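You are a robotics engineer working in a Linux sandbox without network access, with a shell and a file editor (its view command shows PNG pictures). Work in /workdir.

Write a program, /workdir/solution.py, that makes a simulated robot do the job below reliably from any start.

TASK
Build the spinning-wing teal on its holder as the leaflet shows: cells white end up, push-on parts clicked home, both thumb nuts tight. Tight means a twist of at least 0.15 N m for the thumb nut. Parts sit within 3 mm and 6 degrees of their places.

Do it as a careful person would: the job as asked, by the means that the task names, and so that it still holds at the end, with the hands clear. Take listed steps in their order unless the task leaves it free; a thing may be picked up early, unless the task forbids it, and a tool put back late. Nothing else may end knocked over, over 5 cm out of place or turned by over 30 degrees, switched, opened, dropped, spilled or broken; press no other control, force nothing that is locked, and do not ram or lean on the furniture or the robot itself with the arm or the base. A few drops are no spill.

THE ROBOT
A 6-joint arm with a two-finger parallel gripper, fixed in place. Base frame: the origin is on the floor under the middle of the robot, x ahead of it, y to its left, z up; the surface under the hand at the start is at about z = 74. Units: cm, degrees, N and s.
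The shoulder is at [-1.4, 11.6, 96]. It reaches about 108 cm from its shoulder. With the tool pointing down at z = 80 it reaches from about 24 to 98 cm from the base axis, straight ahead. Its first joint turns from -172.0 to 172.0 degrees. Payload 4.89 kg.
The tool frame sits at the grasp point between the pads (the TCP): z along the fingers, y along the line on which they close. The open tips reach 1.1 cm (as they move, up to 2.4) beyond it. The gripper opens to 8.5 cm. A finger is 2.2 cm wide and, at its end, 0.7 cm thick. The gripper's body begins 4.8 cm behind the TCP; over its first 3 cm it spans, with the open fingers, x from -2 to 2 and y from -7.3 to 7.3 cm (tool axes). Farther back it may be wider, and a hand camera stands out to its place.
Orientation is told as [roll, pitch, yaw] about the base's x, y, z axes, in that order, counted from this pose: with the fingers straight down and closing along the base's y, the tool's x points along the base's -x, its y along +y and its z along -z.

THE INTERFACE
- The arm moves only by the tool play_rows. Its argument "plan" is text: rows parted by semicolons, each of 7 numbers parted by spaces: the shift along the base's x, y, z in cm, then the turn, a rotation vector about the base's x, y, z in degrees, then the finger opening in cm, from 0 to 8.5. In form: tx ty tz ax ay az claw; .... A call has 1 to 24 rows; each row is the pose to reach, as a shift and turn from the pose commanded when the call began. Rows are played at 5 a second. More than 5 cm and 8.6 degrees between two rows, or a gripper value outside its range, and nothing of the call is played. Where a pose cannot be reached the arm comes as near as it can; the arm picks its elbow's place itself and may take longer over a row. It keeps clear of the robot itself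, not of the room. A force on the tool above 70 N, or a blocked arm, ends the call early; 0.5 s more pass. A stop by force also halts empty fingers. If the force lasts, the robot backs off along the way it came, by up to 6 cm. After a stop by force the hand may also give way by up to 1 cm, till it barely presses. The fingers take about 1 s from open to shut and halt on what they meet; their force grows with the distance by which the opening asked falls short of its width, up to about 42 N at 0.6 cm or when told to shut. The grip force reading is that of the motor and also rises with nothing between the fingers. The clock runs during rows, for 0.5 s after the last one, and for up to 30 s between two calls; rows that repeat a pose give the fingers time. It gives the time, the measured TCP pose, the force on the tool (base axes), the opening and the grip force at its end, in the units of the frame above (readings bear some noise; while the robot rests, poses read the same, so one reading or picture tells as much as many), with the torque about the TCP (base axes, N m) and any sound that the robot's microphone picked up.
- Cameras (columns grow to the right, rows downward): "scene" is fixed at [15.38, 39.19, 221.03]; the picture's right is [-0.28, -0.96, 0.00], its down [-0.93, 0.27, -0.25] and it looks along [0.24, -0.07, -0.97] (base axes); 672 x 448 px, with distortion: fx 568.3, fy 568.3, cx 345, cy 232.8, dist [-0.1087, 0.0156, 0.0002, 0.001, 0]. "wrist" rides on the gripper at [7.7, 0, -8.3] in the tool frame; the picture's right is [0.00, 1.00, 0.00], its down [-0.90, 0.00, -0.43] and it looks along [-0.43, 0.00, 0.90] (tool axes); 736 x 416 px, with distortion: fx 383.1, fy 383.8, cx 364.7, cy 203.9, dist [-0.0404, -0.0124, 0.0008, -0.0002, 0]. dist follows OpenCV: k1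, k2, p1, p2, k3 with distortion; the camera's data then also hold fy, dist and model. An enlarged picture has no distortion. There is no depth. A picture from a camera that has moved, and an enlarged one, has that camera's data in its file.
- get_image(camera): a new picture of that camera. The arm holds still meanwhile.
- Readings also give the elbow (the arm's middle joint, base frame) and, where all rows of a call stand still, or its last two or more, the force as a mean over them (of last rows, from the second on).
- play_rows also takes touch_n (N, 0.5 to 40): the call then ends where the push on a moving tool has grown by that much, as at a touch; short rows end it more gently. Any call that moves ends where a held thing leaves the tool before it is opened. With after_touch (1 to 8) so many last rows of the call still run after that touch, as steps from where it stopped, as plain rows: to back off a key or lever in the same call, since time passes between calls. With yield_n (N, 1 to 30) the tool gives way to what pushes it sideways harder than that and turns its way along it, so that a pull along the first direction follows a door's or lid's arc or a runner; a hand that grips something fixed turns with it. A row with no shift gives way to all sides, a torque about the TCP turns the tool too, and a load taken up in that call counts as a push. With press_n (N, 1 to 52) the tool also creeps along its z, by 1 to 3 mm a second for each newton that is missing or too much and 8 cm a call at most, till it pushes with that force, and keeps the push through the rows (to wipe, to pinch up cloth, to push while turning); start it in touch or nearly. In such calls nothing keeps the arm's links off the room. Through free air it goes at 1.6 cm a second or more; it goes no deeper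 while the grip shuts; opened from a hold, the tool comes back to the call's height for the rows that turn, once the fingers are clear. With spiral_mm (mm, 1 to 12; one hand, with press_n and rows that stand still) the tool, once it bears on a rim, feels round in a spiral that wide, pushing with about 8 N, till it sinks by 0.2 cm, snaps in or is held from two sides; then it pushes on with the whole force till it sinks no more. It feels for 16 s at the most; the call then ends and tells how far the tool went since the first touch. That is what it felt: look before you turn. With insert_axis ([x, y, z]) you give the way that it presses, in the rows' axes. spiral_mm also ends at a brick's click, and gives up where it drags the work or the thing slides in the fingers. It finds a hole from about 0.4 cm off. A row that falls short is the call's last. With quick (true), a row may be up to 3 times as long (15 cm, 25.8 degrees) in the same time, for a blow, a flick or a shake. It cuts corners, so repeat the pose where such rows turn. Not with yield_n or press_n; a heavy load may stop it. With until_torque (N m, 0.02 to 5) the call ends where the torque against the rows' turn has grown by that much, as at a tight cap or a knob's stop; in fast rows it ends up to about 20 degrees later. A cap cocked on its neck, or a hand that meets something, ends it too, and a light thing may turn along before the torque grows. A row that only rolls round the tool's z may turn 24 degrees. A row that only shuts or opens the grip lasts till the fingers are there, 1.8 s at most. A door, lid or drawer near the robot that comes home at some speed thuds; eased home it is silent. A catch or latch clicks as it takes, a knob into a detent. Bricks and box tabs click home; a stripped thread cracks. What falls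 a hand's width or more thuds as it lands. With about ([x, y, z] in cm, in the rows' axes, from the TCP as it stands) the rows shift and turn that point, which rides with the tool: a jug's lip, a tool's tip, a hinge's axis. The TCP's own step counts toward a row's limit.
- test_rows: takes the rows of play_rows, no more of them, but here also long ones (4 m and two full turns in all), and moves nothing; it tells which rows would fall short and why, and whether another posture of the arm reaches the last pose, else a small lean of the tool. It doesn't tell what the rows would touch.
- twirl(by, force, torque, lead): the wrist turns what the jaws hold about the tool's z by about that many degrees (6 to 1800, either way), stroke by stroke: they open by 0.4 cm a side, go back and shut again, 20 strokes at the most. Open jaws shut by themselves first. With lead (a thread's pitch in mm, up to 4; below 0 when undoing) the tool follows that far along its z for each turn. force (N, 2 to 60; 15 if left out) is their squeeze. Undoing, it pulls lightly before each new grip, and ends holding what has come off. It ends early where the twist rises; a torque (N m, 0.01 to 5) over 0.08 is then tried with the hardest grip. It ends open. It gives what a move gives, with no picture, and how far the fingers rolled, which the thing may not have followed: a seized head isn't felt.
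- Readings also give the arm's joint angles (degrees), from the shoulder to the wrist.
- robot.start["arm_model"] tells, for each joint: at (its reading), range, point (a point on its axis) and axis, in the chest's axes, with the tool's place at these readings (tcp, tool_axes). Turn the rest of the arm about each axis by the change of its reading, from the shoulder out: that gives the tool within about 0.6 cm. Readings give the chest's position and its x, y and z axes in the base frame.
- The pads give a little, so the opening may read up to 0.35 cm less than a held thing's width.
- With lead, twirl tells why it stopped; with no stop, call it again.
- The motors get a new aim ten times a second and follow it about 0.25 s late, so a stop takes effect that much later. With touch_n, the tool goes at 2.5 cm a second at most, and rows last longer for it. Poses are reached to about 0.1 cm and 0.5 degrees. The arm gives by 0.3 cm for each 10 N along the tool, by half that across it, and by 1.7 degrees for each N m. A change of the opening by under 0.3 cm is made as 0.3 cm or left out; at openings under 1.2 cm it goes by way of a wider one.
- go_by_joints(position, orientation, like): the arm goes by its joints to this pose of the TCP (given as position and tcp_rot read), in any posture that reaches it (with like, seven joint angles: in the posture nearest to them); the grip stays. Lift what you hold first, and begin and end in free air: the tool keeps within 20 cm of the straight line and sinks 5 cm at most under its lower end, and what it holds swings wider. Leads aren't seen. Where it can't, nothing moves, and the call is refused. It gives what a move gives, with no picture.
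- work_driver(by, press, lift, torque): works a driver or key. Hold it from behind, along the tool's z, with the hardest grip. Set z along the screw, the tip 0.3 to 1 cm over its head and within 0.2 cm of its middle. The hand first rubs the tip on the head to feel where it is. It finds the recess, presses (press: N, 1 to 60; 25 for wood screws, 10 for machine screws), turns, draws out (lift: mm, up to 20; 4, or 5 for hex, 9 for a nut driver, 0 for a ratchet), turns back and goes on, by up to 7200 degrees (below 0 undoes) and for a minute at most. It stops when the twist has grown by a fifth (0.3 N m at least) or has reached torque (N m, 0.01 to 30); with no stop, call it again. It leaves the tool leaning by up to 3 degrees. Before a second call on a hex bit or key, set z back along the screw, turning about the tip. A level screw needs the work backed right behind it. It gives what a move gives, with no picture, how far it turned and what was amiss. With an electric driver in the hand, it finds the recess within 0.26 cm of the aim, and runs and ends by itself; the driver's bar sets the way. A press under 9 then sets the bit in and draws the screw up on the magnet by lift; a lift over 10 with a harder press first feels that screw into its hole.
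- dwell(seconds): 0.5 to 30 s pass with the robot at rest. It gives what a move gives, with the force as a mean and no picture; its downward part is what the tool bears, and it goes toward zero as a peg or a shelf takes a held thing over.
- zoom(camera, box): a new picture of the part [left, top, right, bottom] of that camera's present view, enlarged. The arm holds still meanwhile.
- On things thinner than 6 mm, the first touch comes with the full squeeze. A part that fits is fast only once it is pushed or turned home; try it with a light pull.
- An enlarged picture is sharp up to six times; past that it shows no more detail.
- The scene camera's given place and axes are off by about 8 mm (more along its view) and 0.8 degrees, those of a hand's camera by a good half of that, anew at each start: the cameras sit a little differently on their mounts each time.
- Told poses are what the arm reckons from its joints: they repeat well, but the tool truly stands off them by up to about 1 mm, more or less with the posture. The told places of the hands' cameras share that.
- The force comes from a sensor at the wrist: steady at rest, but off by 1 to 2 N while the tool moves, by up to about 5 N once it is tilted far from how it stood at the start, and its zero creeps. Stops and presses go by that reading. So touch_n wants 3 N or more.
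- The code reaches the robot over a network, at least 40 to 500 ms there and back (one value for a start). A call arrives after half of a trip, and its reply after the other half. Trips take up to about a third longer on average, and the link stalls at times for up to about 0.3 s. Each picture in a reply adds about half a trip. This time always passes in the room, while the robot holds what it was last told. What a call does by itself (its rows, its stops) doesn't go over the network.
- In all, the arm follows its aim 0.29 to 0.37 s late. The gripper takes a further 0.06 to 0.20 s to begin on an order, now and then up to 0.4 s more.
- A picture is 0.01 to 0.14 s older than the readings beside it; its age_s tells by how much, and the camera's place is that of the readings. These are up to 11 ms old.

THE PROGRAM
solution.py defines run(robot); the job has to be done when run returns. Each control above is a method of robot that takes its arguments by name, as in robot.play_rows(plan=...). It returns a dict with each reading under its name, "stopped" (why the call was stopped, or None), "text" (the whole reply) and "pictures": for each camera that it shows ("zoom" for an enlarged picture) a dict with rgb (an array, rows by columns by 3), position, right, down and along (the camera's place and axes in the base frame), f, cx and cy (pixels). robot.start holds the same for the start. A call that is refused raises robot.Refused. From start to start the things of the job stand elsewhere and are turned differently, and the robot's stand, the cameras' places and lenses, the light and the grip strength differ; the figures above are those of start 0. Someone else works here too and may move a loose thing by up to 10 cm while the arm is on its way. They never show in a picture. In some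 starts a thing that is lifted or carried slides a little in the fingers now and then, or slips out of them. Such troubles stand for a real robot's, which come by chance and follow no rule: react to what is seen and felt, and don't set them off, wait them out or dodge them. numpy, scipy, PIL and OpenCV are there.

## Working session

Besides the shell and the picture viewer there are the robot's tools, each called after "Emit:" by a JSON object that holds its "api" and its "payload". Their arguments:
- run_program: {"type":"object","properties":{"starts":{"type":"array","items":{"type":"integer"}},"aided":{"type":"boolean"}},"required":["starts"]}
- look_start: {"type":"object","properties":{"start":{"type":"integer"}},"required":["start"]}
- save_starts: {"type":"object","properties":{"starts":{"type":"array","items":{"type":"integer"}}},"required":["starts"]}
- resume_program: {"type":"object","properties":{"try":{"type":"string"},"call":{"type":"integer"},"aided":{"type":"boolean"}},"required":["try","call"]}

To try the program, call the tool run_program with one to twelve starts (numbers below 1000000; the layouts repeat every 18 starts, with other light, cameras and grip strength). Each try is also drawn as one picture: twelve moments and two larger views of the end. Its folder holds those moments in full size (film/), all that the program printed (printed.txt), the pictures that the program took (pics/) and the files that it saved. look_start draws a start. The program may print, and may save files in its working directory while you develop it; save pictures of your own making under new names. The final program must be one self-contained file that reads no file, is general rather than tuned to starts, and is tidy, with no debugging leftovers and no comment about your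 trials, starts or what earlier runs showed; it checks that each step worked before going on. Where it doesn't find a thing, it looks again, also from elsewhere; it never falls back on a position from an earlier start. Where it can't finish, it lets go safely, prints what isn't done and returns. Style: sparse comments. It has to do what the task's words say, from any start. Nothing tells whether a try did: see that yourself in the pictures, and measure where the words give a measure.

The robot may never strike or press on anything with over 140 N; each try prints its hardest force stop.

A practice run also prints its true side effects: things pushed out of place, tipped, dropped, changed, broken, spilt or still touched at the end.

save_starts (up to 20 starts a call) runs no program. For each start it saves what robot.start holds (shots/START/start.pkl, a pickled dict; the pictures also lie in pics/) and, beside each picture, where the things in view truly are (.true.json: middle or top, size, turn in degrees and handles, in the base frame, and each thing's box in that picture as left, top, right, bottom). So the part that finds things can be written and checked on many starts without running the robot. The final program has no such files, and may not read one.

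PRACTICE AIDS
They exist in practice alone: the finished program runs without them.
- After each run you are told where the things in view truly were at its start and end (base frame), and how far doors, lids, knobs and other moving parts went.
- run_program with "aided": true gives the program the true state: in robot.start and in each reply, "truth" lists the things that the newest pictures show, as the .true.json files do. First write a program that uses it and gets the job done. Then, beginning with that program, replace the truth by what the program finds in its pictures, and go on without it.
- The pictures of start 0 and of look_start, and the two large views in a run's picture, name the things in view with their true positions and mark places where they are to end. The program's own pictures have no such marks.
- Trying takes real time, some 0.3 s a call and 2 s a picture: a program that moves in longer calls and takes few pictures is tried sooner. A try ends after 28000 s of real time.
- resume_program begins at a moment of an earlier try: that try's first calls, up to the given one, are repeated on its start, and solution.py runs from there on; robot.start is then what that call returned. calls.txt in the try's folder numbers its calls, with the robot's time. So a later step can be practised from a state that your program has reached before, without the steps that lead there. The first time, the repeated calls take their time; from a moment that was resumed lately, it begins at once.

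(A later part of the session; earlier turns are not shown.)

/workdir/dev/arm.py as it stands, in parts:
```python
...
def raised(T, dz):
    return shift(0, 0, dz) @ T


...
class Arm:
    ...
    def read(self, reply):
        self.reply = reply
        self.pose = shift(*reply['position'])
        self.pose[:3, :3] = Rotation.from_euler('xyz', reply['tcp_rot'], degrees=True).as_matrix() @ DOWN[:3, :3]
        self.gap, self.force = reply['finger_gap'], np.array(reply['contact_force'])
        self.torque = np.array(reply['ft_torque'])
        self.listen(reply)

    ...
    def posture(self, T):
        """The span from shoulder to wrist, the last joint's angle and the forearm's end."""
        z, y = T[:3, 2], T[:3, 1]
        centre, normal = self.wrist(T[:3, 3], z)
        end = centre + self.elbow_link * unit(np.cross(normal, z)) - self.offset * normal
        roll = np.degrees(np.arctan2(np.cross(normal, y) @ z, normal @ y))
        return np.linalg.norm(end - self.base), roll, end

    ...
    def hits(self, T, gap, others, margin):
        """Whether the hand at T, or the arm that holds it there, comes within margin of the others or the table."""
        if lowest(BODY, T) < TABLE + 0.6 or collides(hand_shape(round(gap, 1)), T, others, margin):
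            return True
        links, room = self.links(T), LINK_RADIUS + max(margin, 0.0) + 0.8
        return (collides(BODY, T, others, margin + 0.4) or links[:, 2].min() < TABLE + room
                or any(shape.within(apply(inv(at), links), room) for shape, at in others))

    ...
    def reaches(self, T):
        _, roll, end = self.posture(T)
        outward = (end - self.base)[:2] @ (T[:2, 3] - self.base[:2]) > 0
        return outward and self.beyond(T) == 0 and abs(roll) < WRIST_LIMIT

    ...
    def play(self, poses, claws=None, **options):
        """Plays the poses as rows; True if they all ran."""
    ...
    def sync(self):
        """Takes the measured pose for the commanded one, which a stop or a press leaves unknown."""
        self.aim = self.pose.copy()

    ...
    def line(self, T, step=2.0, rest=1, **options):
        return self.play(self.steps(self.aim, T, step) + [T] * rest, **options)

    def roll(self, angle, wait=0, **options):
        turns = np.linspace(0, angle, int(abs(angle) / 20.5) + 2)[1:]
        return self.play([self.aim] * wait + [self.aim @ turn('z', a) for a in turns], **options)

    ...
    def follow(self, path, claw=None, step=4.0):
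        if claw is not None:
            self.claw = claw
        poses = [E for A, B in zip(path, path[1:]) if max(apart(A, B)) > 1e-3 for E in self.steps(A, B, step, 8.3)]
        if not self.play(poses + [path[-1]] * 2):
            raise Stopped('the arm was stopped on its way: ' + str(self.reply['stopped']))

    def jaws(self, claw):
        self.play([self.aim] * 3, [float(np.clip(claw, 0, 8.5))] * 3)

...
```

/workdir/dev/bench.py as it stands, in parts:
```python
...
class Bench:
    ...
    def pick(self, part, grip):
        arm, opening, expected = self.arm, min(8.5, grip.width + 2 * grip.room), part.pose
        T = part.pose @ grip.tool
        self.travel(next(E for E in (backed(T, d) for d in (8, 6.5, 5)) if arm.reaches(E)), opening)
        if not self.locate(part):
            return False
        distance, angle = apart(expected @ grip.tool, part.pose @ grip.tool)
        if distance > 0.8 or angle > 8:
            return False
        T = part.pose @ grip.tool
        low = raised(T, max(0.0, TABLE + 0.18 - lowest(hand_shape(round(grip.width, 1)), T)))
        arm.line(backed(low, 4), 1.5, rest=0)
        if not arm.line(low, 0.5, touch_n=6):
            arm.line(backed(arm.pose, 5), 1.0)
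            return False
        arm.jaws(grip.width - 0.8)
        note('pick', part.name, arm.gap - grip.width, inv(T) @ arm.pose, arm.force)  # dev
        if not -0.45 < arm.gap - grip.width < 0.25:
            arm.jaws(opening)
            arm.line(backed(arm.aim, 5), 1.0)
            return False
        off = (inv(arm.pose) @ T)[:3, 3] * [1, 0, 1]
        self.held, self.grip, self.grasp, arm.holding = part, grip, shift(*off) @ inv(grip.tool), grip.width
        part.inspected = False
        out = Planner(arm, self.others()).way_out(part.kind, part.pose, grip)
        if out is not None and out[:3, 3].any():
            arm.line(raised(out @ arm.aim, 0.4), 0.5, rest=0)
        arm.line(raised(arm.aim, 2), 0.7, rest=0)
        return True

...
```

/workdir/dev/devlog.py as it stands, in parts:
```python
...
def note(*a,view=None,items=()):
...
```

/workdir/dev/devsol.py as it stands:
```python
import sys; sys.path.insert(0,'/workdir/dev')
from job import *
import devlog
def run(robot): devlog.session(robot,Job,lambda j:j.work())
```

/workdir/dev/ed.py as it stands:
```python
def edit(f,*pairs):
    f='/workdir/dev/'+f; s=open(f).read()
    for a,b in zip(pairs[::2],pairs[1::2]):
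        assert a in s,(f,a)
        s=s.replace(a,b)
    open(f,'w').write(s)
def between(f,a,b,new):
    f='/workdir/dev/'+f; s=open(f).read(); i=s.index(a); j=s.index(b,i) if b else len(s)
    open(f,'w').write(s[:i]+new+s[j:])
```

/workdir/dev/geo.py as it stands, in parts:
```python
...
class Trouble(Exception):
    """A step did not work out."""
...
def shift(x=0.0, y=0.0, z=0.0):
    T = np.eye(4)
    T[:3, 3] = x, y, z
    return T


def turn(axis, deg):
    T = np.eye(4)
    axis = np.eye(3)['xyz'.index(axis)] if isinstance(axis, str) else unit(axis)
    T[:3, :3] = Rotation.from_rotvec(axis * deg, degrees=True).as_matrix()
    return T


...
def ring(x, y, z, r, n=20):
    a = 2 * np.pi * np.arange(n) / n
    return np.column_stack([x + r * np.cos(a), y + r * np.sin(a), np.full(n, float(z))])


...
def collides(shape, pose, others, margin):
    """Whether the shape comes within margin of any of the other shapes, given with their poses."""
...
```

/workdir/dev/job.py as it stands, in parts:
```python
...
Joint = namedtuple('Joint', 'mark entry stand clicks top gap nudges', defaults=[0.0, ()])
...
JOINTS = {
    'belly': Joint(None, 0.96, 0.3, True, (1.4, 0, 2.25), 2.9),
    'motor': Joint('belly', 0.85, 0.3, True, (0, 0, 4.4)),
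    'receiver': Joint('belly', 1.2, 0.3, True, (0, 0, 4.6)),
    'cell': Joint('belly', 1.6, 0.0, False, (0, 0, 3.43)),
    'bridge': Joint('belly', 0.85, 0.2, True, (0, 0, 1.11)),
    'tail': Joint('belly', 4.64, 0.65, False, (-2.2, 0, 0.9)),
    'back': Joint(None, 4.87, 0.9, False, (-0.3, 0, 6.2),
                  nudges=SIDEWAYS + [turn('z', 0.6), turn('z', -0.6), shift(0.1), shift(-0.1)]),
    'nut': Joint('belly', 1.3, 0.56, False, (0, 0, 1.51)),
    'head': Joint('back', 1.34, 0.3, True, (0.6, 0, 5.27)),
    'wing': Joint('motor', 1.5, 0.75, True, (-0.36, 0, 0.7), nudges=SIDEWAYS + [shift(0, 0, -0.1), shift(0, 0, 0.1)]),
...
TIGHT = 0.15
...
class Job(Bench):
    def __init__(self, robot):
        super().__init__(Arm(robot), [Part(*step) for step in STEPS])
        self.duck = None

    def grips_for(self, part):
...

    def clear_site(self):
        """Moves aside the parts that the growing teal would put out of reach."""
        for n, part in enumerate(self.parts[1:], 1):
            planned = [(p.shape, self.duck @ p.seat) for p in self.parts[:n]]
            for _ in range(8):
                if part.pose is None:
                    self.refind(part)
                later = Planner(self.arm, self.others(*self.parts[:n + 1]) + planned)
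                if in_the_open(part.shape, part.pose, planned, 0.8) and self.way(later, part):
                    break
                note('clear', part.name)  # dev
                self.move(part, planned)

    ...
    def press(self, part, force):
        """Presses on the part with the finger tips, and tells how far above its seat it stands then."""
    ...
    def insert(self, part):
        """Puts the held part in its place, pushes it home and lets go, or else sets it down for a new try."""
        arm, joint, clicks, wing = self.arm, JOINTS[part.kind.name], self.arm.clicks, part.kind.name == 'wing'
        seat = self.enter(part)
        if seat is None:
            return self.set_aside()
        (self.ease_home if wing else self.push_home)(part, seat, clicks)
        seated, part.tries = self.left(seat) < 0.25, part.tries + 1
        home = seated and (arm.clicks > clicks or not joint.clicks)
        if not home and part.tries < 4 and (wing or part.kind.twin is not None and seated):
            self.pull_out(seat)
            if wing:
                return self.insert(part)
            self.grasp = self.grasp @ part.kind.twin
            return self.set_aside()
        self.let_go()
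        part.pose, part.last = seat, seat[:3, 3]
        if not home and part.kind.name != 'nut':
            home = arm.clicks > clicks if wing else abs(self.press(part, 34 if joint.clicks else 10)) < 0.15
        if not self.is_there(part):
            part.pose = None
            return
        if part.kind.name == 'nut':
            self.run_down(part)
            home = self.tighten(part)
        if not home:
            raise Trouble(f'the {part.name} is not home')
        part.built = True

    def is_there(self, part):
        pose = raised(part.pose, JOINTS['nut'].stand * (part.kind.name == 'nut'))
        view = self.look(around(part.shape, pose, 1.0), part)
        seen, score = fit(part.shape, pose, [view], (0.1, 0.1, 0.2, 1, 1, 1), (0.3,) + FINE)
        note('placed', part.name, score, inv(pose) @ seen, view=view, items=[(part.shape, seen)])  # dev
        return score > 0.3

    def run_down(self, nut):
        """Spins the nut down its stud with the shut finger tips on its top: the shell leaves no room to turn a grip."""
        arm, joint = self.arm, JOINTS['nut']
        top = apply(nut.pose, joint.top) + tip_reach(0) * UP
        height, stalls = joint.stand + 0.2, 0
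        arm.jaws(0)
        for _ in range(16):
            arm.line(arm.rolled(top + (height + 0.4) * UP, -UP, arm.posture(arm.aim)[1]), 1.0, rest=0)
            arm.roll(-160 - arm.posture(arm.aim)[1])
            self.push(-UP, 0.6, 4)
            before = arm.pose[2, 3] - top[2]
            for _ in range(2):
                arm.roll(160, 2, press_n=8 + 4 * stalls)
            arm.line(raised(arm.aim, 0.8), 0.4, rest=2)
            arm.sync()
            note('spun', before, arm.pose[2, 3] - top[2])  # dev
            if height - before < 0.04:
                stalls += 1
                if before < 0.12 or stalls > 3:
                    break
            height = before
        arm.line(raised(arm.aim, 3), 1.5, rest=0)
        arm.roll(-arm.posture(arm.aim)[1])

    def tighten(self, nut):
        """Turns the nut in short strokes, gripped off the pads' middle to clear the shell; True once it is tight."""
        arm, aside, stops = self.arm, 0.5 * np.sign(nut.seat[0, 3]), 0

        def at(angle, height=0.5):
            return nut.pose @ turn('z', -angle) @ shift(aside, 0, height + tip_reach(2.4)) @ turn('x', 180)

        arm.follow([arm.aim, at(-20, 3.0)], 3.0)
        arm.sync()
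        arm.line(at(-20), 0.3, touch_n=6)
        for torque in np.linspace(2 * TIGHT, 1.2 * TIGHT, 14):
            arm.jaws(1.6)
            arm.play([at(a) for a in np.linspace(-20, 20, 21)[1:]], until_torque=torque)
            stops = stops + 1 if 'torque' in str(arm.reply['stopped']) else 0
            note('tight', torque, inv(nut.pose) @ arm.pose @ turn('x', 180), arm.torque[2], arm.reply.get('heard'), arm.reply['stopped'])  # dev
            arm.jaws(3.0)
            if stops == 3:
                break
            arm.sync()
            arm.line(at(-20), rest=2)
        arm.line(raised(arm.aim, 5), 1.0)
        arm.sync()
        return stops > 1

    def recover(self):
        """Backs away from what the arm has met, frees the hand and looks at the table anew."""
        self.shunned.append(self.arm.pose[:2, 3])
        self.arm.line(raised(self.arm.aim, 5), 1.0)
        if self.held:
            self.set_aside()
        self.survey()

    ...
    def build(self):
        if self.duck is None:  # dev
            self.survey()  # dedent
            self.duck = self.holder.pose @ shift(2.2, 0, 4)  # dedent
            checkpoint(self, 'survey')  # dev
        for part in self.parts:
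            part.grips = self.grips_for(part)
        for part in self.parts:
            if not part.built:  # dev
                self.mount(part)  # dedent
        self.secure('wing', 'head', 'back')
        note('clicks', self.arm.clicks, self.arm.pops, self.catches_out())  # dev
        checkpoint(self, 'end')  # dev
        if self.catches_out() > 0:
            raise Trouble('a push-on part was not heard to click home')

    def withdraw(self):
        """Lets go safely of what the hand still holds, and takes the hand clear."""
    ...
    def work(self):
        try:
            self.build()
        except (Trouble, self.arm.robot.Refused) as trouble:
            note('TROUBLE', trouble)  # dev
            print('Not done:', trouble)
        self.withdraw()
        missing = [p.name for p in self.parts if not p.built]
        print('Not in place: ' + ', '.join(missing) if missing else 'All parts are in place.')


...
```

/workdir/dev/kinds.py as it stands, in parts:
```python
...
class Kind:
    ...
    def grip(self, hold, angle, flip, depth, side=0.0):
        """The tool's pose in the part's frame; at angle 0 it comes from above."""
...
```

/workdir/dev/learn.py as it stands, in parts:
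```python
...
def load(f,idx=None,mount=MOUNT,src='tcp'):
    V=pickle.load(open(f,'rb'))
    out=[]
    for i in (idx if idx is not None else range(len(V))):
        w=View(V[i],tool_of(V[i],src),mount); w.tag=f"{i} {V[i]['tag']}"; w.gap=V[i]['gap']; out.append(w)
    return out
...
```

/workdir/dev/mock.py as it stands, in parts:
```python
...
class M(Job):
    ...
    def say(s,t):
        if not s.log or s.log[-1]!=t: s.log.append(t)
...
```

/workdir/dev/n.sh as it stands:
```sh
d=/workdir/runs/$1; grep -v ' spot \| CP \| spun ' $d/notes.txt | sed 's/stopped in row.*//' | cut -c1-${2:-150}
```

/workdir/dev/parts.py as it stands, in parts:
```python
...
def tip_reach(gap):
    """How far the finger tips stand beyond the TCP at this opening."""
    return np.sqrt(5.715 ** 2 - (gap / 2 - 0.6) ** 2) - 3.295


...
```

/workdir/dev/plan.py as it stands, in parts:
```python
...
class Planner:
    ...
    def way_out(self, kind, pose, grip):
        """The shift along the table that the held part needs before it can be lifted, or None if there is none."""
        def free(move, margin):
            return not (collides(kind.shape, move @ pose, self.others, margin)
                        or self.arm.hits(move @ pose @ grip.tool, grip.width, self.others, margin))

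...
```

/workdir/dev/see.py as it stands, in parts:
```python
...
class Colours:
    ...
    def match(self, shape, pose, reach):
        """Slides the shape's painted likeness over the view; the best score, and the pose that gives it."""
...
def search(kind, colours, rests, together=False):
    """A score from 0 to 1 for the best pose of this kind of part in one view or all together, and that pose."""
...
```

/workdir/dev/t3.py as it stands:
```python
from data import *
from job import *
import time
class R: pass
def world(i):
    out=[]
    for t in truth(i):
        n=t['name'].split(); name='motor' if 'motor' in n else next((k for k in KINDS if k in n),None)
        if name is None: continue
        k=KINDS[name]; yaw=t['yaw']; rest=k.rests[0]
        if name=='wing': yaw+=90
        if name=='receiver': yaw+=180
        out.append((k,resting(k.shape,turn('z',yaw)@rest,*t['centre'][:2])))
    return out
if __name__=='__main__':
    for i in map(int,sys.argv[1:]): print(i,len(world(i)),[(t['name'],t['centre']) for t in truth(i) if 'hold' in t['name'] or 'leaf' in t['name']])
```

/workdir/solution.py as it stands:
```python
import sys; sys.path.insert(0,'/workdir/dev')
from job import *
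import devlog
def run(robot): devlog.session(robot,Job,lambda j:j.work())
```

```bash
cd /workdir; for r in runs/029_* runs/03[0-3]_*; do awk -v r=$(basename $r) '/ held /{cur=$3" "$4} / press /{print r, cur, $0}' $r/notes.txt | cut -c1-130; done | grep -v ' tail ' ; echo; for r in runs/03[0-3]_*; do awk -v r=$(basename $r) '/ held /{cur=$3" "$4} / press /{print r, cur, $0}' $r/notes.txt | cut -c1-130; done | grep ' tail ' | head; echo;  sh dev/n.sh 033_start38 | tail -22
```

```text
029_start12 <0.03 0.01 181 press <-0.02 -0.02 0.01|-0.1 0.3 -0.2> [1.10 0.10 1.40] None
030_start35 <-0.11 0.01 570 press <-0.04 0.02 -0.20|0.2 -0.0 -0.3> [-0.20 -0.50 3.10] None
030_start35 <-0.11 0.01 575 press <-0.15 0.04 0.17|0.1 0.2 0.2> [0.60 -0.70 1.60] None
030_start49 left wing 459 press <-0.05 -0.01 -0.17|0.0 0.2 -0.2> [-1.30 -0.30 2.10] None
030_start49 left wing 464 press <-0.03 0.03 0.20|-0.2 -0.3 0.4> [-0.60 0.10 3.50] None
033_start38 <0.31 -0.29 531 press <-0.12 -0.09 0.23|0.2 -0.3 -0.1> [-6.90 -1.10 33.90] snap
033_start40 back shell 223 press <-0.01 0.02 -0.17|-0.1 0.2 0.1> [0.00 0.30 1.40] None

030_start18 tail 0.91 202 press <-0.04 0.03 0.01|-0.2 0.3 -0.1> [0.20 -0.30 0.90] None
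030_start24 tail 0.95 231 press <-0.06 -0.07 0.01|0.1 0.0 0.3> [0.00 0.10 1.60] None
030_start25 tail 0.97 196 press <-0.02 0.01 0.02|-0.2 0.2 0.1> [-0.40 0.40 0.80] None
030_start26 tail 0.96 261 press <-0.01 0.13 -0.01|0.0 0.0 0.1> [0.60 -0.10 1.30] None
030_start27 tail 0.96 171 press <-0.12 0.01 -0.00|0.1 0.0 0.1> [0.00 0.00 -0.30] None
030_start29 tail 0.96 199 press <-0.07 -0.02 -0.02|-0.0 0.1 0.4> [-0.50 -0.20 2.00] None
030_start30 tail 0.92 196 press <-0.04 0.07 -0.00|-0.1 -0.0 -0.0> [0.70 0.00 0.40] None
030_start32 tail 0.94 168 press <0.04 0.06 0.02|-0.2 0.0 -0.1> [-0.30 -0.70 2.00] None
030_start33 tail 0.94 168 press <0.02 0.03 0.03|-0.1 0.1 0.0> [-0.30 -0.10 1.40] None
030_start35 tail 0.53 218 press <0.03 0.02 -0.02|0.1 -0.3 0.1> [0.60 -0.40 1.50] None

483 held head 0.78 <0.07 -0.07 -0.04|0.5 -0.1 -0.4> free 0.77 <0.07 -0.07 -0.05|0.5 -0.1 -0.4> #79
485 down head <0.06 -0.09 0.02|-0.2 -0.2 -0.2> [-0.20 1.00 1.80]
491 inspect head 0.85 <66.75 7.42 75.62|82.3 45.1 49.3> #80
491 inspect head 0.85 <66.75 7.42 75.62|82.3 45.1 49.3> #81
493 locate head 0.84 <0.01 -0.05 0.01|0.0 0.4 -0.0> #82
496 pick head -0.03 <0.04 -0.03 -0.05|-0.2 0.4 0.1> [-0.10 0.20 4.60]
499 held head 0.90 <0.01 -0.08 0.11|0.2 0.6 -0.4> free 0.91 <-0.00 -0.08 0.13|0.6 0.5 -0.1> #83
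501 down head <0.03 -0.05 -0.02|0.1 -0.1 0.3> [-0.20 1.80 -0.20]
507 inspect head 0.83 <69.47 5.93 74.08|0.3 0.0 76.2> #84
507 inspect head 0.83 <69.47 5.93 74.08|0.3 0.0 76.2> #85
509 locate head 0.73 <0.01 0.01 0.04|-0.0 -0.0 -0.3> #86
512 pick head -0.03 <0.01 0.01 -0.04|0.3 0.0 -0.0> [-0.50 0.90 1.30]
516 held head 0.76 <0.01 0.05 -0.03|-0.8 -0.2 0.0> free 0.75 <0.03 0.05 -0.05|-0.8 0.0 0.0> #87
516 mark 0.77 <0.03 0.11 0.01|0.0 -0.0 0.0> #88
518 touch <-0.06 -0.02 1.43|-0.1 0.2 0.1> 5 [-0.70 1.40 1.80] None
519 touch <-0.00 -0.05 0.56|-0.1 0.3 0.1> 14 [0.30 1.50 2.20] None
520 spiral <0.31 -0.29 0.40|1.2 0.1 0.8> [0.00 -0.60 2.00] None 
522 push 24 <0.18 -0.34 -0.30|0.1 0.5 -0.1> [-1.50 -3.00 19.30] None
524 push 32 <0.04 -0.28 -0.89|0.2 0.9 -0.1> [-2.70 -4.20 20.60] None
531 press <-0.12 -0.09 0.23|0.2 -0.3 -0.1> [-6.90 -1.10 33.90] snap
533 placed head 0.38 <0.04 -0.09 0.09|0.1 0.2 0.0> #89
533 TROUBLE the head is not home
```

```bash
cd /workdir; grep -h ' placed ' runs/033_*/notes.txt runs/030_*/notes.txt| sed 's/^[0-9]* placed //' | python3 -c "
import sys,re,collections,numpy as np
D=collections.defaultdict(list)
for l in sys.stdin:
    m=re.match(r'(.*?) ([\d.]+) <(.*)\|(.*)>',l)
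    D[m.group(1)].append([float(m.group(2))]+[float(x) for x in (m.group(3)+' '+m.group(4)).split()])
np.set_printoptions(precision=2,suppress=True,linewidth=150)
for k,v in D.items():
    v=np.array(v); print(k,len(v)); print('  min',v.min(0),'\n  med',np.median(v,0),'\n  max',v.max(0))
"; sh dev/n.sh 033_start67 | grep -A16 'front thumb nut' | tail -18; sh dev/n.sh 033_start40 | tail -9
```

```text
belly shell 23
  min [ 0.8  -0.03 -0.03 -0.07 -0.2   0.   -0.5 ] 
  med [ 0.88  0.01  0.01 -0.03 -0.1   0.1   0.  ] 
  max [ 0.92  0.03  0.05 -0.01 -0.    0.4   0.2 ]
wing motor 23
  min [ 0.79 -0.04 -0.05 -0.05 -0.2  -0.1  -0.3 ] 
  med [ 0.81  0.   -0.01  0.   -0.1   0.    0.  ] 
  max [ 0.86  0.02  0.02  0.04 -0.    0.4   0.2 ]
receiver 23
  min [ 0.88 -0.05 -0.03 -0.08 -0.2   0.1  -0.3 ] 
  med [ 0.9  -0.02  0.   -0.03 -0.1   0.2   0.  ] 
  max [0.96 0.01 0.02 0.01 0.1  0.5  0.3 ]
front cell 23
  min [ 0.85  0.01 -0.06  0.07 -0.6  -0.2  -0.1 ] 
  med [ 0.9   0.07  0.    0.11 -0.1   0.    0.1 ] 
  max [0.91 0.11 0.06 0.17 0.4  0.1  0.1 ]
rear cell 23
  min [ 0.8   0.   -0.08  0.05 -0.5  -0.1  -0.1 ] 
  med [0.82 0.08 0.   0.11 0.1  0.1  0.  ] 
  max [0.85 0.13 0.07 0.19 0.5  0.3  0.1 ]
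battery bridge 23
  min [ 0.89 -0.04 -0.04 -0.02 -0.1   0.1  -0.4 ] 
  med [0.96 0.   0.   0.02 0.   0.2  0.  ] 
  max [0.98 0.03 0.03 0.05 0.1  0.4  0.2 ]
tail 23
  min [ 0.81 -0.03 -0.07 -0.13 -0.3  -0.6  -1.1 ] 
  med [ 0.92  0.04  0.01  0.07  0.    0.   -0.1 ] 
  max [0.98 0.15 0.05 0.2  0.2  0.6  0.7 ]
back shell 23
  min [ 0.73 -0.09 -0.1  -0.08 -0.2  -0.1  -0.6 ] 
  med [ 0.78 -0.02 -0.01 -0.01 -0.1   0.1   0.  ] 
  max [0.86 0.06 0.11 0.02 0.1  0.4  0.5 ]
front thumb nut 22
  min [ 0.91 -0.05 -0.05 -0.09 -0.4  -0.1  -0.1 ] 
  med [ 0.95 -0.01  0.01 -0.01 -0.05  0.    0.  ] 
  max [0.97 0.06 0.08 0.04 0.1  0.3  0.1 ]
rear thumb nut 21
  min [ 0.89 -0.03 -0.06 -0.07 -0.3  -0.2  -0.1 ] 
  med [ 0.93  0.    0.02  0.03  0.   -0.1   0.  ] 
  max [0.96 0.07 0.06 0.04 0.2  0.1  0.2 ]
head 21
  min [ 0.38 -0.05 -0.1   0.04 -0.2  -0.2  -0.6 ] 
  med [ 0.74  0.   -0.03  0.09  0.    0.1   0.  ] 
  max [0.79 0.07 0.02 0.15 0.2  0.2  0.4 ]
right wing 20
  min [ 0.9  -0.02 -0.14 -0.08 -0.3  -0.4  -0.3 ] 
  med [ 0.93  0.02  0.   -0.02 -0.1  -0.1   0.  ] 
  max [ 0.95  0.1   0.03  0.02  0.1  -0.    0.8 ]
left wing 20
  min [ 0.93 -0.13 -0.05 -0.09 -0.3  -0.4  -0.2 ] 
  med [ 0.95  0.05  0.01  0.01  0.2  -0.2   0.  ] 
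  max [ 0.96  0.17  0.04  0.07  0.4  -0.1   0.9 ]
249 touch <0.03 0.06 1.13|0.0 -0.1 0.0> 5 [-1.00 -0.40 0.50] None
250 touch <0.09 0.04 0.59|-0.1 -0.1 0.0> 14 [-0.30 -0.10 2.10] None
253 placed front thumb nut 0.95 <0.06 0.06 -0.02|-0.0 0.2 -0.1> #59
322 tight 0.30 <0.50 -0.00 2.90|-0.0 -0.4 -5.0> -0.07 None 
326 tight 0.29 <0.49 -0.10 2.92|0.3 0.2 -19.5> 0.14 None None
330 tight 0.28 <0.43 -0.08 2.82|-0.0 -0.1 -19.8> 0.12 None None
334 tight 0.27 <0.46 -0.09 2.93|0.2 -0.0 -20.0> 0.12 None None
338 tight 0.26 <0.44 -0.01 2.94|-0.1 0.3 -9.9> -0.04 None 
342 tight 0.25 <0.45 -0.09 2.88|0.2 0.1 -19.7> 0.15 None None
346 tight 0.24 <0.46 0.16 2.89|0.1 -0.0 17.4> -0.11 None 
350 tight 0.24 <0.41 -0.06 2.88|0.2 0.1 -19.5> 0.18 None None
354 tight 0.23 <0.47 0.16 2.94|0.1 -0.2 18.5> -0.08 None 
358 tight 0.22 <0.47 0.16 2.93|0.1 -0.1 19.0> -0.08 None 
362 tight 0.21 <0.43 -0.08 2.92|-0.0 0.0 -19.6> 0.18 None None
366 tight 0.20 <0.38 -0.06 2.86|0.3 -0.0 -19.4> 0.20 None None
370 tight 0.19 <0.48 -0.11 2.91|-0.0 -0.2 -19.7> 0.18 None None
374 tight 0.18 <0.38 0.13 2.87|-0.1 -0.1 18.4> -0.08 None 
377 TROUBLE the front thumb nut is not home
206 belly 0.92 <-0.00 0.01 -0.02|0.0 0.0 0.0> #48
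206 belly 0.92 <-0.00 0.01 -0.02|0.0 0.0 0.0> #49
208 locate back shell 0.80 <0.01 0.04 -0.01|-0.1 -0.0 0.1> #50
211 pick back shell -0.01 <-0.07 -0.03 -0.04|0.2 -0.2 -0.0> [-0.60 0.30 0.80]
214 held back shell 0.79 <0.02 0.00 0.01|-0.2 -0.0 -0.0> free 0.78 <0.02 0.00 0.02|-0.2 0.1 -0.0> #51
216 touch <-0.09 0.04 0.34|-0.1 0.1 -0.0> 5 [-0.30 0.40 -1.00] None
223 press <-0.01 0.02 -0.17|-0.1 0.2 0.1> [0.00 0.30 1.40] None
225 placed back shell 0.86 <-0.03 0.03 0.01|-0.1 -0.1 0.0> #52
225 TROUBLE the back shell is not home
```

```bash
cd /workdir; for r in runs/033_*; do echo -n "$(basename $r): "; grep -B1 '^# pick' $r/log.txt | grep -o 'grip_for=[0-9.]*' | cut -d= -f2 | tr '\n' ' ' | cut -c1-120; echo; done; grep -h -B1 '^# tight' runs/033_start67/log.txt | grep -v '^#\|^--' | sed 's/.*until_torque=\(....\).*ft_torqu/\1/' | cut -c1-120 | head -8; for r in runs/033_*; do echo -n "$(basename $r): "; grep -h ' push \| touch ' $r/notes.txt | grep snap | sed 's/.*push \([0-9]*\).*/p\1/; s/.*touch.*> \([0-9]*\) .*/t\1/' | tr '\n' ' '; echo; done
```

```text
033_start37: 35.9 35.5 35.7 35.9 35.9 36.2 28.1 25.9 24.6 36.3 36.2 36.3 36.2 36.3 28.8 35.6 36.1 23.2 25.2 24.0 

033_start38: 33.2 33.3 26.8 33.7 33.0 32.7 23.9 23.7 28.5 28.1 28.5 33.3 32.8 33.5 27.1 29.5 26.0 26.3 26.3 26.7 26.0 

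033_start39: 17.0 27.2 21.8 27.1 27.5 27.1 27.3 27.0 27.7 20.8 27.8 27.1 26.7 27.4 24.0 22.2 27.3 27.3 24.5 22.5 21.6 22.3 22.4 22.1 

033_start40: 37.9 38.7 38.1 38.1 38.2 38.5 37.8 29.0 27.0 38.6 37.9 37.6 

033_start41: 27.7 24.1 24.6 24.6 18.2 20.3 24.8 24.2 24.2 24.7 18.5 17.9 20.5 18.6 20.9 18.6 19.6 23.4 20.3 20.6 

033_start42: 32.0 21.9 31.3 31.9 31.7 32.6 31.9 32.2 24.6 21.5 32.2 31.9 32.4 26.1 32.2 31.6 28.8 26.2 22.6 

033_start44: 31.9 32.3 31.9 32.7 32.3 31.9 27.8 28.4 32.6 32.5 31.6 31.8 25.6 25.5 25.6 25.8 25.2 23.0 

033_start46: 29.5 24.4 21.7 27.9 29.5 29.6 29.2 29.3 27.6 24.3 29.7 29.4 29.4 25.5 22.6 29.6 22.8 21.9 22.6 22.4 31.4 26.1 

033_start48: 31.0 25.9 31.6 31.2 31.1 31.3 23.1 21.6 31.3 30.6 31.1 31.5 31.8 31.0 31.0 31.5 25.1 22.1 

033_start51: 33.9 34.2 30.6 25.1 27.3 28.7 28.6 34.2 34.0 34.4 27.3 30.3 27.5 26.8 27.4 27.9 25.5 

033_start53: 30.0 

033_start67: 23.0 27.2 25.8 27.2 26.0 26.6 24.9 22.7 26.6 26.4 26.6 26.0 26.6 

0.3 =[-0.03, -0.07, -0.07] finger_g=2.33 grip_for=18.4 stopped =the torque grew by the amount asked; the commanded pose 
0.29=[0.01, 0.0, 0.14] finger_g=2.4 grip_for=21.2
0.28=[0.0, -0.18, 0.12] finger_g=2.4 grip_for=20.9
0.27=[-0.08, -0.1, 0.12] finger_g=2.4 grip_for=23.4
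0.26=[-0.02, -0.01, -0.04] finger_g=2.33 grip_for=19.1 stopped =the torque grew by the amount asked; the commanded pose 
0.25=[-0.1, -0.03, 0.15] finger_g=2.35 grip_for=21.2
0.24=[0.0, -0.08, -0.11] finger_g=2.35 grip_for=23.6 stopped =the torque grew by the amount asked; the commanded pose is
0.23=[-0.11, 0.0, 0.18] finger_g=2.35 grip_for=21.4
033_start37: p24 p24 p24 p24 p24 
033_start38: p24 p24 p24 
033_start39: p24 p24 p24 p24 p24 
033_start40: p24 p24 p24 p24 
033_start41: p24 p24 p24 p24 p24 
033_start42: p24 p24 p24 p24 p24 
033_start44: p24 p24 p24 p24 p24 
033_start46: p24 p24 p24 p24 p24 
033_start48: p24 p24 p24 p24 
033_start51: p24 p24 p24 p24 p24 
033_start53: 
033_start67: p24 p24 p24 p24 
```

```bash
cd /workdir; sed -n 1,400p dev/geo.py | grep -n "def \|class " ; sed -n '/^def collides/,/^class View/p' dev/geo.py; sh dev/n.sh 033_start53 | tail -22; cat dev/mock.py
```

```text
17:class Trouble(Exception):
21:class Slipped(Trouble):
25:class Stopped(Trouble):
29:def unit(v):
34:def shift(x=0.0, y=0.0, z=0.0):
40:def turn(axis, deg):
47:def twist(v):
53:def inv(T):
57:def apply(T, P):
61:def rotvec(T):
65:def heading(v):
69:def wrap(deg):
73:def ring(x, y, z, r, n=20):
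78:def rect(x0, x1, y0, y1, z):
82:def mirrored(half, z):
88:def box(x0, x1, y0, y1, z0, z1, c=0.0):
95:def lathe(x, y, *profile):
100:class Shape:
103:    def __init__(self):
107:    def solid(self, pts, paint=None, edges=True, crease=35.0, floor=-np.inf):
122:    def line(self, pts, normal=UP, closed=True):
128:    def patch(self, pts, paint, normal=UP):
133:    def middle(self):
137:    def paints(self):
141:    def skin(self):
153:    def radius(self):
156:    def within(self, P, margin):
164:    def sampled(self, step):
176:    def hides(self, eye, P, margin=-0.02):
190:    def visible(self, eye, step):
202:def collides(shape, pose, others, margin):
212:def lowest(shape, pose):
216:class View:
219:    def __init__(self, pic, tool, mount, blockers=()):
226:    def camera(self):
229:    def project(self, P):
233:    def on_plane(self, uv, z):
239:    def at(self, image, P):
244:    def grain(self, blur):
251:    def outline(self, shape, pose, step):
265:    def edges_near(self, uv, normal, reach):
285:def hull_line(radii, z, x0=0.0, stretch=2.4, n=64):
def collides(shape, pose, others, margin):
    """Whether the shape comes within margin of any of the other shapes, given with their poses."""
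    for other, at in others:
        T = inv(at) @ pose
        if np.linalg.norm(apply(T, shape.middle) - other.middle) < shape.radius + other.radius + margin:
            if other.within(apply(T, shape.skin), margin) or shape.within(apply(inv(T), other.skin), margin):
                return True
    return False


def lowest(shape, pose):
    return (shape.vertices @ pose[2, :3]).min() + pose[2, 3]


class View:
21 calib [0.88 0.91] <-0.28 0.19 0.60|-0.3 0.2 -0.2> <61.77 19.02 74.02|-0.2 -0.1 -179.9>
21 clear receiver
23 locate receiver 0.55 <0.02 -0.07 -0.03|0.1 0.0 -0.0> #1
24 ends -0.51 <58.87 9.10 74.56|-28.2 86.8 28.2> #2
24 clear receiver
27 locate receiver 0.82 <0.05 -0.01 0.02|0.1 -0.0 -0.0> #3
30 pick receiver 0.00 <0.06 0.03 0.00|-0.1 0.2 -0.2> [0.30 1.30 -1.60]
32 SLIPPED receiver <58.81 5.86 88.96|64.2 137.1 57.1> 
41 inspect receiver 0.82 <79.13 -9.53 74.68|-105.7 35.8 105.8> #4
41 inspect receiver 0.82 <79.13 -9.53 74.68|-105.7 35.8 105.8> #5
41 clear receiver
43 locate receiver 0.59 <0.01 -0.08 0.05|0.0 0.0 0.0> #6
44 ends 0.08 <79.14 -9.44 74.64|-105.7 35.9 105.7> #7
44 clear receiver
44 TROUBLE there is no way to take the receiver
"""offline run of the planning with true poses: python3 mock.py [-r SEED] layouts"""
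from t3 import *
import job, bench, devlog
HOLD={0:(61.8,19),1:(66.8,24),2:(61.8,29),3:(66.8,29),4:(61.8,19),5:(56.8,19),6:(66.8,9),7:(66.8,14),8:(51.8,19),9:(61.8,19),10:(56.8,14),11:(66.8,24),12:(56.8,14),13:(51.8,9),14:(61.8,24),15:(51.8,14),16:(56.8,19),17:(61.8,24)}
job.note=bench.note=lambda *a,**k:None
class MArm(Arm):
    def play(s,poses,claws=None,**o):
        j=s.job; s.rows+=len(poses)
        for T,c in zip(poses,claws or [s.claw]*len(poses)):
            s.claw=c; s.gap=j.grip.width if j.held else max(c,j.want) ; s.aim=T.copy(); s.pose=T.copy()
            sp,roll,_=s.posture(T)
            if sp>s.stretch-0.3 or abs(roll)>174: j.say('REACH')
            if not j.contact:
                for p in [*j.parts,j.holder]:
                    if p.pose is None or p is j.held or p is j.target: continue
                    if s.hits(T,s.gap,[(p.shape,p.pose)],0.02) and lowest(BODY,T)>TABLE+.6: j.say('HAND~'+p.name)
                    if j.held and collides(j.held.shape,T@j.grasp,[(p.shape,p.pose)],0.02): j.say(j.held.name+'~'+p.name)
                if s.hits(T,s.gap,[(LEAFLET,j.leaflet)],-0.3): j.say('HAND~'+('table' if lowest(BODY,T)<TABLE+.6 else 'leaflet'))
                if j.held and collides(j.held.shape,T@j.grasp,[(LEAFLET,j.leaflet)],0.3): j.say(j.held.name+'~leaflet')
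        return True
class M(Job):
    def __init__(s,i,rng=None):
        r=R(); r.Refused=KeyError; r.start=pickle.load(open(f'/workdir/shots/{i}/start.pkl','rb'))
        Bench.__init__(s,MArm(r),[Part(*t) for t in STEPS]); s.arm.job=s; s.arm.rows=0; s.duck=None; s.log=[]; s.contact=False; s.target=None; s.want=0; s.i=i; s.rng=rng
    def say(s,t):
        if not s.log or s.log[-1]!=t: s.log.append(t)
    def survey(s):
        W=world(s.i); x,y=HOLD[s.i]; s.holder.pose=shift(x,y,74)@turn('z',180)
        L=[t for t in truth(s.i) if t['name']=='leaflet']
        s.leaflet=shift(L[0]['centre'][0]-9.65,L[0]['centre'][1],74) if L else shift(*eval(open('/workdir/dev/leaf.txt').read())[s.i],74)
        if s.rng: W=[W[k] for k in s.rng.permutation(len(W))]
        for p in s.parts: k=next(n for n,w in enumerate(W) if w[0] is p.kind); p.pose=W.pop(k)[1]
        s.rack=np.mean([apply(p.pose,p.shape.middle) for p in s.parts[-2:]],0)
        if s.rng:
            for p in s.parts[:-2]:
                for _ in range(20):
                    d=s.rng.uniform(-7,7,2); T=spun(p.shape,shift(*d)@p.pose,s.rng.uniform(-180,180) if p.shape.radius<8 else 0); c=apply(T,p.shape.middle)
                    if c[0]>40 and np.hypot(c[0]-6,c[1])<103 and abs(c[:2]-s.rack[:2]).max()>13 and not collides(p.shape,T,s.others(p),2.0): p.pose=T; break
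        g=np.stack(np.meshgrid(np.arange(42,76,2.0),np.arange(-20,62,2.0)),-1).reshape(-1,2)
        P=np.vstack([apply(T,sh.skin)[:,:2] for sh,T in s.others()])
        s.bare=g[(np.linalg.norm(g[:,None]-P,axis=2).min(1)>5)&(abs(g-s.rack[:2]).max(1)>16)]
    def look(s,*a): return None
    def locate(s,p): return True
    def tell_ends(s,p): p.sorted=True
    def inspect(s,p):
        c=apply(p.pose,p.shape.middle)
        for yaw in (0,80*np.sign(c[1]-s.holder.pose[1,3])): s.overlook(c,18+1.5*p.shape.radius,28,yaw)
        return True
    def measure_belly(s):
        for lean in (0,24): s.overlook(apply(s.duck,(-1,0,4)),30,lean)
    def see_held(s,v): return True
    def seat_of(s,p,v): return s.duck@p.seat
    def pick(s,p,g):
        s.target,s.want=p,g.width; r=Job.pick(s,p,g); s.target,s.want=None,0
        s.say(p.kind.name[:4]+('%d'%tilt(s.arm.aim) if tilt(s.arm.aim)>1 else '')); return r
    def put_down(s,pose):
        p=s.held; s.travel(raised(pose,2.0)@inv(s.grasp)); s.arm.line(pose@inv(s.grasp)); s.say('>%d@%d,%d'%(tilt(s.arm.aim),*pose[:2,3])); s.target=p; s.let_go(); s.target=None; s.inspect(p)
    def insert(s,p):
        seat=s.align(p,shift()); s.contact=True; s.arm.line(seat@inv(s.grasp)); s.let_go(); s.contact=False; p.built=True; s.arm.clicks=9
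if __name__=='__main__':
    a=sys.argv[1:]; seed=None
    if a[0]=='-r': seed=int(a[1]); a=a[2:]
    for i in map(int,a):
        t=time.time(); j=M(i,None if seed is None else np.random.default_rng(seed*100+i))
        try: j.build()
        except Trouble as e: j.say('TROUBLE '+str(e))
        print(i,'%ds'%(time.time()-t),j.arm.rows,' '.join(j.log).replace(' >','>'),flush=True)
```

```bash
cd /workdir; python3 - <<'E'
import re
for r in ('033_start37','033_start41','033_start38'):
    L=open(f'runs/{r}/log.txt').read().split('\n')
    out=[]
    for i,l in enumerate(L):
        if l.startswith('# pick'):
            g=[re.search('grip_for=([\d.]*)',k) for k in L[i-1:i+4]]
            out.append(l.split('<')[0].split()[-2][:5]+':'+'/'.join('%d'%float(x.group(1)) for x in g if x))
    print(r,' '.join(out))
E
```

```text
033_start37 tail:35/36/36 shell:35/35/35 motor:35/36/36 recei:35/36/35 recei:35/36/36/36 recei:36/35/36 cell:28/27/26 cell:25/26/26 cell:24/24/24 bridg:36/36/35 tail:36/35/35 shell:36/35/36 nut:36/36/35 nut:36/36/35 head:28/28/28 head:35/35/35 head:36/35/35/35 wing:23/23/23/23 wing:25/25/0 wing:24/24/24
033_start41 shell:27/27/27 motor:24/24/24/24 recei:24/24/24 recei:24/24/24 cell:18/18/18/18 cell:20/20/20 bridg:24/24/24 tail:24/24/24 tail:24/24/24/23 shell:24/24/24 nut:18/18/18 nut:17/18/0 nut:20/20/17 nut:18/18/18/18 head:20/20/18 head:18/18/18 head:19/19/19 wing:23/23/23/23 wing:20/20/0 wing:20/20/19
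033_start38 motor:33/33/0 motor:33/33/32/33 shell:26/26/27/27 motor:33/33/0 motor:33/33/32/33 recei:32/32/0 recei:23/24/23/24 recei:23/24/32 cell:28/29/28 cell:28/27/28 cell:28/28/28 bridg:33/32/33/33 tail:32/33/32 shell:33/32/33 nut:27/26/26 nut:29/30/30 nut:26/26/26 nut:26/26/25 head:26/26/26 head:26/26/26 head:26/26/26/26<stdin>:7: SyntaxWarning: invalid escape sequence '\d'
```

```bash
cd /workdir; grep -h -B3 '^# tight' runs/033_start67/log.txt | grep -v '^#\|^--' | sed 's/^\([0-9]*\).*ft_torqu/\1/' | cut -c1-70 | sed -n 1,12p; grep -h ' tight ' runs/033_start{37,41,46}/notes.txt | sed 's/<.*|.* \(.*\)>/\1/' | cut -c1-40 | tr '\n' ';'; sed -n '/def within/,/def sampled/p' dev/geo.py
```

```text
320=[0.02, -0.1, -0.01] finger_g=3.0 grip_for=0.0
321=[-0.05, -0.06, -0.01] finger_g=2.35 grip_for=21.0
322=[-0.03, -0.07, -0.07] finger_g=2.33 grip_for=18.4 stopped =the tor
324=[0.0, -0.07, -0.02] finger_g=3.05 grip_for=0.1
325=[-0.22, -0.05, 0.03] finger_g=2.4 grip_for=26.0
326=[0.01, 0.0, 0.14] finger_g=2.4 grip_for=21.2
328=[-0.03, -0.17, -0.01] finger_g=3.0 grip_for=0.0
329=[0.02, -0.11, -0.07] finger_g=2.4 grip_for=26.4
330=[0.0, -0.18, 0.12] finger_g=2.4 grip_for=20.9
332=[-0.01, -0.07, 0.02] finger_g=3.0 grip_for=0.0
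333=[-0.1, -0.08, 0.08] finger_g=2.35 grip_for=23.6
334=[-0.08, -0.1, 0.12] finger_g=2.4 grip_for=23.4
300 tight 0.30 4.0 -0.10 None stopped in;304 tight 0.29 9.0 -0.16 None stopped in;308 tight 0.28 9.1 -0.16 None stopped in;392 tight 0.30 7.0 -0.14 None stopped in;396 tight 0.29 17.0 -0.26 None stopped i;400 tight 0.28 16.3 -0.25 None stopped i;300 tight 0.30 -19.8 0.06 None None;304 tight 0.29 -19.9 0.08 None None;308 tight 0.28 -20.1 0.06 None None;312 tight 0.27 5.5 -0.12 None stopped in;316 tight 0.26 5.6 -0.13 None stopped in;320 tight 0.25 5.7 -0.15 None stopped in;405 tight 0.30 1.2 -0.15 None stopped in;409 tight 0.29 0.3 -0.14 None stopped in;413 tight 0.28 -0.4 -0.14 None stopped i;330 tight 0.30 -20.1 0.00 None None;334 tight 0.29 9.4 -0.05 None stopped in;338 tight 0.28 9.8 -0.11 None stopped in;342 tight 0.27 9.0 -0.08 None stopped in;427 tight 0.30 -10.1 -0.08 None stopped ;431 tight 0.29 18.7 -0.10 None stopped i;435 tight 0.28 -12.7 -0.09 None stopped ;    def within(self, P, margin):
        P = P[np.linalg.norm(P - self.middle, axis=1) < self.radius + margin]
        for planes, _, middle, radius, _ in self.solids if len(P) else ():
            near = P[np.linalg.norm(P - middle, axis=1) < radius + margin]
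            if ((near @ planes[:, :3].T + planes[:, 3]).max(1) < margin).any():
                return True
        return False

    def sampled(self, step):
```

```bash
cd /workdir/dev; python3 - <<'E'
from ed import *
edit('job.py',
"'back': Joint(None, 4.87, 0.9, False, (-0.3, 0, 6.2),", "'back': Joint(None, 4.87, 0.9, False, (-0.3, 0, 6.38),",
"'head': Joint('back', 1.34, 0.3, True, (0.6, 0, 5.27)),", "'head': Joint('back', 1.34, 0.5, True, (0.6, 0, 5.07)),",
"        self.duck = None\n", "        self.duck, self.faults = None, []\n",
"part.tries < 4 and", "part.tries < 3 and",
)
between('job.py', "        if not home and part.kind.name != 'nut':", "    def is_there", """        if not (home or wing or part.kind.name == 'nut'):
            home = any(self.press(part, force) < 0.25 or arm.clicks > clicks for force in (34 if joint.clicks else 10, 34))
        if not self.is_there(part):
            part.pose = None
            return
        if part.kind.name == 'nut':
            home = self.run_down(part)
            if not self.tighten(part):
                self.faults.append(f'the {part.name} did not show its twist')
        if not (home or wing):
            raise Trouble(f'the {part.name} is not home')
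        part.built = True

""")
between('job.py', "    def tighten", "    def recover", '''    def twist_on(self, nut):
        """The twist with which the nut resists the hand."""
        arm = self.arm
        return (arm.torque + np.cross((arm.pose - nut.pose)[:3, 3], arm.force) / 100)[2]

    def tighten(self, nut):
        """Turns the nut in short strokes, gripped off the pads' middle to clear the shell; True once it is tight."""
        arm, aside, firm = self.arm, 0.5 * np.sign(nut.seat[0, 3]), 0

        def at(angle, height=0.5):
            return nut.pose @ turn('z', -angle) @ shift(aside, 0, height + tip_reach(2.4)) @ turn('x', 180)

        arm.follow([arm.aim, at(-20, 3.0)], 3.0)
        arm.sync()
        arm.line(at(-20), 0.3, touch_n=6)
        zeros = [self.twist_on(nut)]
        for _ in range(10):
            arm.jaws(0)
            twists = []
            for angle in range(-16, 21, 4):
                arm.play([at(angle)])
                twists.append(self.twist_on(nut) - np.median(zeros))
                if twists[-1] > 1.5 * TIGHT:
                    break
            note('tight', np.array(twists), zeros[-1], arm.reply['grip_force'], arm.force, arm.reply.get('heard'))  # dev
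            arm.jaws(3.0)
            zeros.append(self.twist_on(nut))
            firm += max(twists) > 1.2 * TIGHT
            if firm == 2:
                break
            arm.line(at(-20), rest=2)
        arm.line(raised(arm.aim, 5), 1.0)
        arm.sync()
        return firm > 0

''')
edit('job.py',
'''the shell leaves no room to turn a grip."""
        arm, joint = self.arm, JOINTS['nut']''','''the shell leaves no room to turn a grip.

        True if it has come down."""
        arm, joint = self.arm, JOINTS['nut']''',
"        arm.roll(-arm.posture(arm.aim)[1])\n", "        arm.roll(-arm.posture(arm.aim)[1])\n        return height < 0.25\n",
"""            raise Trouble('a push-on part was not heard to click home')""",
"""            self.faults.append('a push-on part was not heard to click home')""",
"""            print('Not done:', trouble)
        self.withdraw()
        missing = [p.name for p in self.parts if not p.built]
        print('Not in place: ' + ', '.join(missing) if missing else 'All parts are in place.')
""","""            self.faults.append(str(trouble))
        self.withdraw()
        self.faults += [f'the {p.name} is not in place' for p in self.parts if not p.built]
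        print('Not done: ' + '; '.join(self.faults) if self.faults else 'The teal is built.')
""")
edit('bench.py', "arm.jaws(grip.width - 0.8)", "arm.jaws(0)")
between('plan.py', "        def free(move, margin):", "    def clear", '''        def free(move, margin, slack=0.0):
            return not (collides(kind.shape, move @ pose, self.others, margin - slack)
                        or self.arm.hits(move @ pose @ grip.tool, grip.width, self.others, margin))

        slack = next((s for s in (0, 0.2, 0.5, 0.9) if not collides(kind.shape, pose, self.others, 0.15 - s)), 1.5)
        for out in np.vstack([np.zeros(3)] + [ring(0, 0, 0, d, 8) for d in (1.5, 3, 5, 8)]):
            slide = np.linspace(0, out + 0.4 * UP, int(2.5 * np.linalg.norm(out)) + 1)[1:]
            if (all(free(shift(*out + h * UP), 0.3) for h in (1, 2, 4, 6.5, 9))
                    and all(free(shift(*p), 0.1, slack) for p in slide) and self.arm.reaches(shift(*out) @ pose @ grip.tool)):
                return shift(*out)
        return None

''')
E
grep -h ' spun ' ../runs/033_start{67,41}/notes.txt | cut -d' ' -f3,4 | tr '\n' ';'; cat t3.py; ls ../runs/033_start53/cp*
```

```text
0.61 1.09;0.50 1.02;0.44 0.95;0.35 0.82;0.27 0.72;0.16 0.62;0.11 0.55;0.03 0.48;0.02 0.57;0.57 1.00;0.51 0.94;0.39 0.91;0.31 0.72;0.22 0.72;0.12 0.63;0.05 0.46;-0.05 0.56;-0.03 0.47;0.60 1.02;0.49 0.93;0.42 0.85;0.33 0.76;0.25 0.65;0.17 0.60;0.08 0.57;0.02 0.50;-0.01 0.61;from data import *
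from job import *
import time
class R: pass
def world(i):
    out=[]
    for t in truth(i):
        n=t['name'].split(); name='motor' if 'motor' in n else next((k for k in KINDS if k in n),None)
        if name is None: continue
        k=KINDS[name]; yaw=t['yaw']; rest=k.rests[0]
        if name=='wing': yaw+=90
        if name=='receiver': yaw+=180
        out.append((k,resting(k.shape,turn('z',yaw)@rest,*t['centre'][:2])))
    return out
if __name__=='__main__':
    for i in map(int,sys.argv[1:]): print(i,len(world(i)),[(t['name'],t['centre']) for t in truth(i) if 'hold' in t['name'] or 'leaf' in t['name']])
../runs/033_start53/cp21.pkl
```

```bash
cd /workdir/dev; python3 - <<'E'
from ed import *
edit('job.py',
"""            home = self.run_down(part)
            if not self.tighten(part):
                self.faults.append(f'the {part.name} did not show its twist')
""","""            home = self.run_down(part) or self.run_down(part)
            if home and not self.tighten(part):
                self.faults.append(f'the {part.name} was not felt to be tight')
""")
E
cat > /tmp/t53.py <<'E'
import sys; sys.path.insert(0,'/workdir/dev')
from mock import *
cp=pickle.load(open('/workdir/runs/033_start53/cp21.pkl','rb'))
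j=M(17); j.__dict__.update(cp['rest']); j.holder.__dict__.update(cp['holder'])
for p,d in zip(j.parts,cp['parts']): p.__dict__.update({k:v for k,v in d.items() if k!='name'})
T=shift(79.14,-9.44,74.64); T[:3,:3]=Rotation.from_rotvec([-105.7,35.9,105.7],degrees=True).as_matrix()
j.parts[2].pose=T; j.parts[2].sorted=True
print(j.leaflet[:3,3])
try: j.build()
except Trouble as e: j.say('TROUBLE '+str(e))
print(' '.join(j.log))
E
python3 /tmp/t53.py
```

```text
[81.2735049  12.02421567 74.02097131]
head37 >54@70,4 bell moto receiver~leaflet rece45 >45@68,-4 rece cell brid tail17 >18@55,7 tail back nut nut8 >8@48,46 nut head wing
```

```bash
cd /workdir; cp dev/devsol.py solution.py
```

```text
(no output)
```

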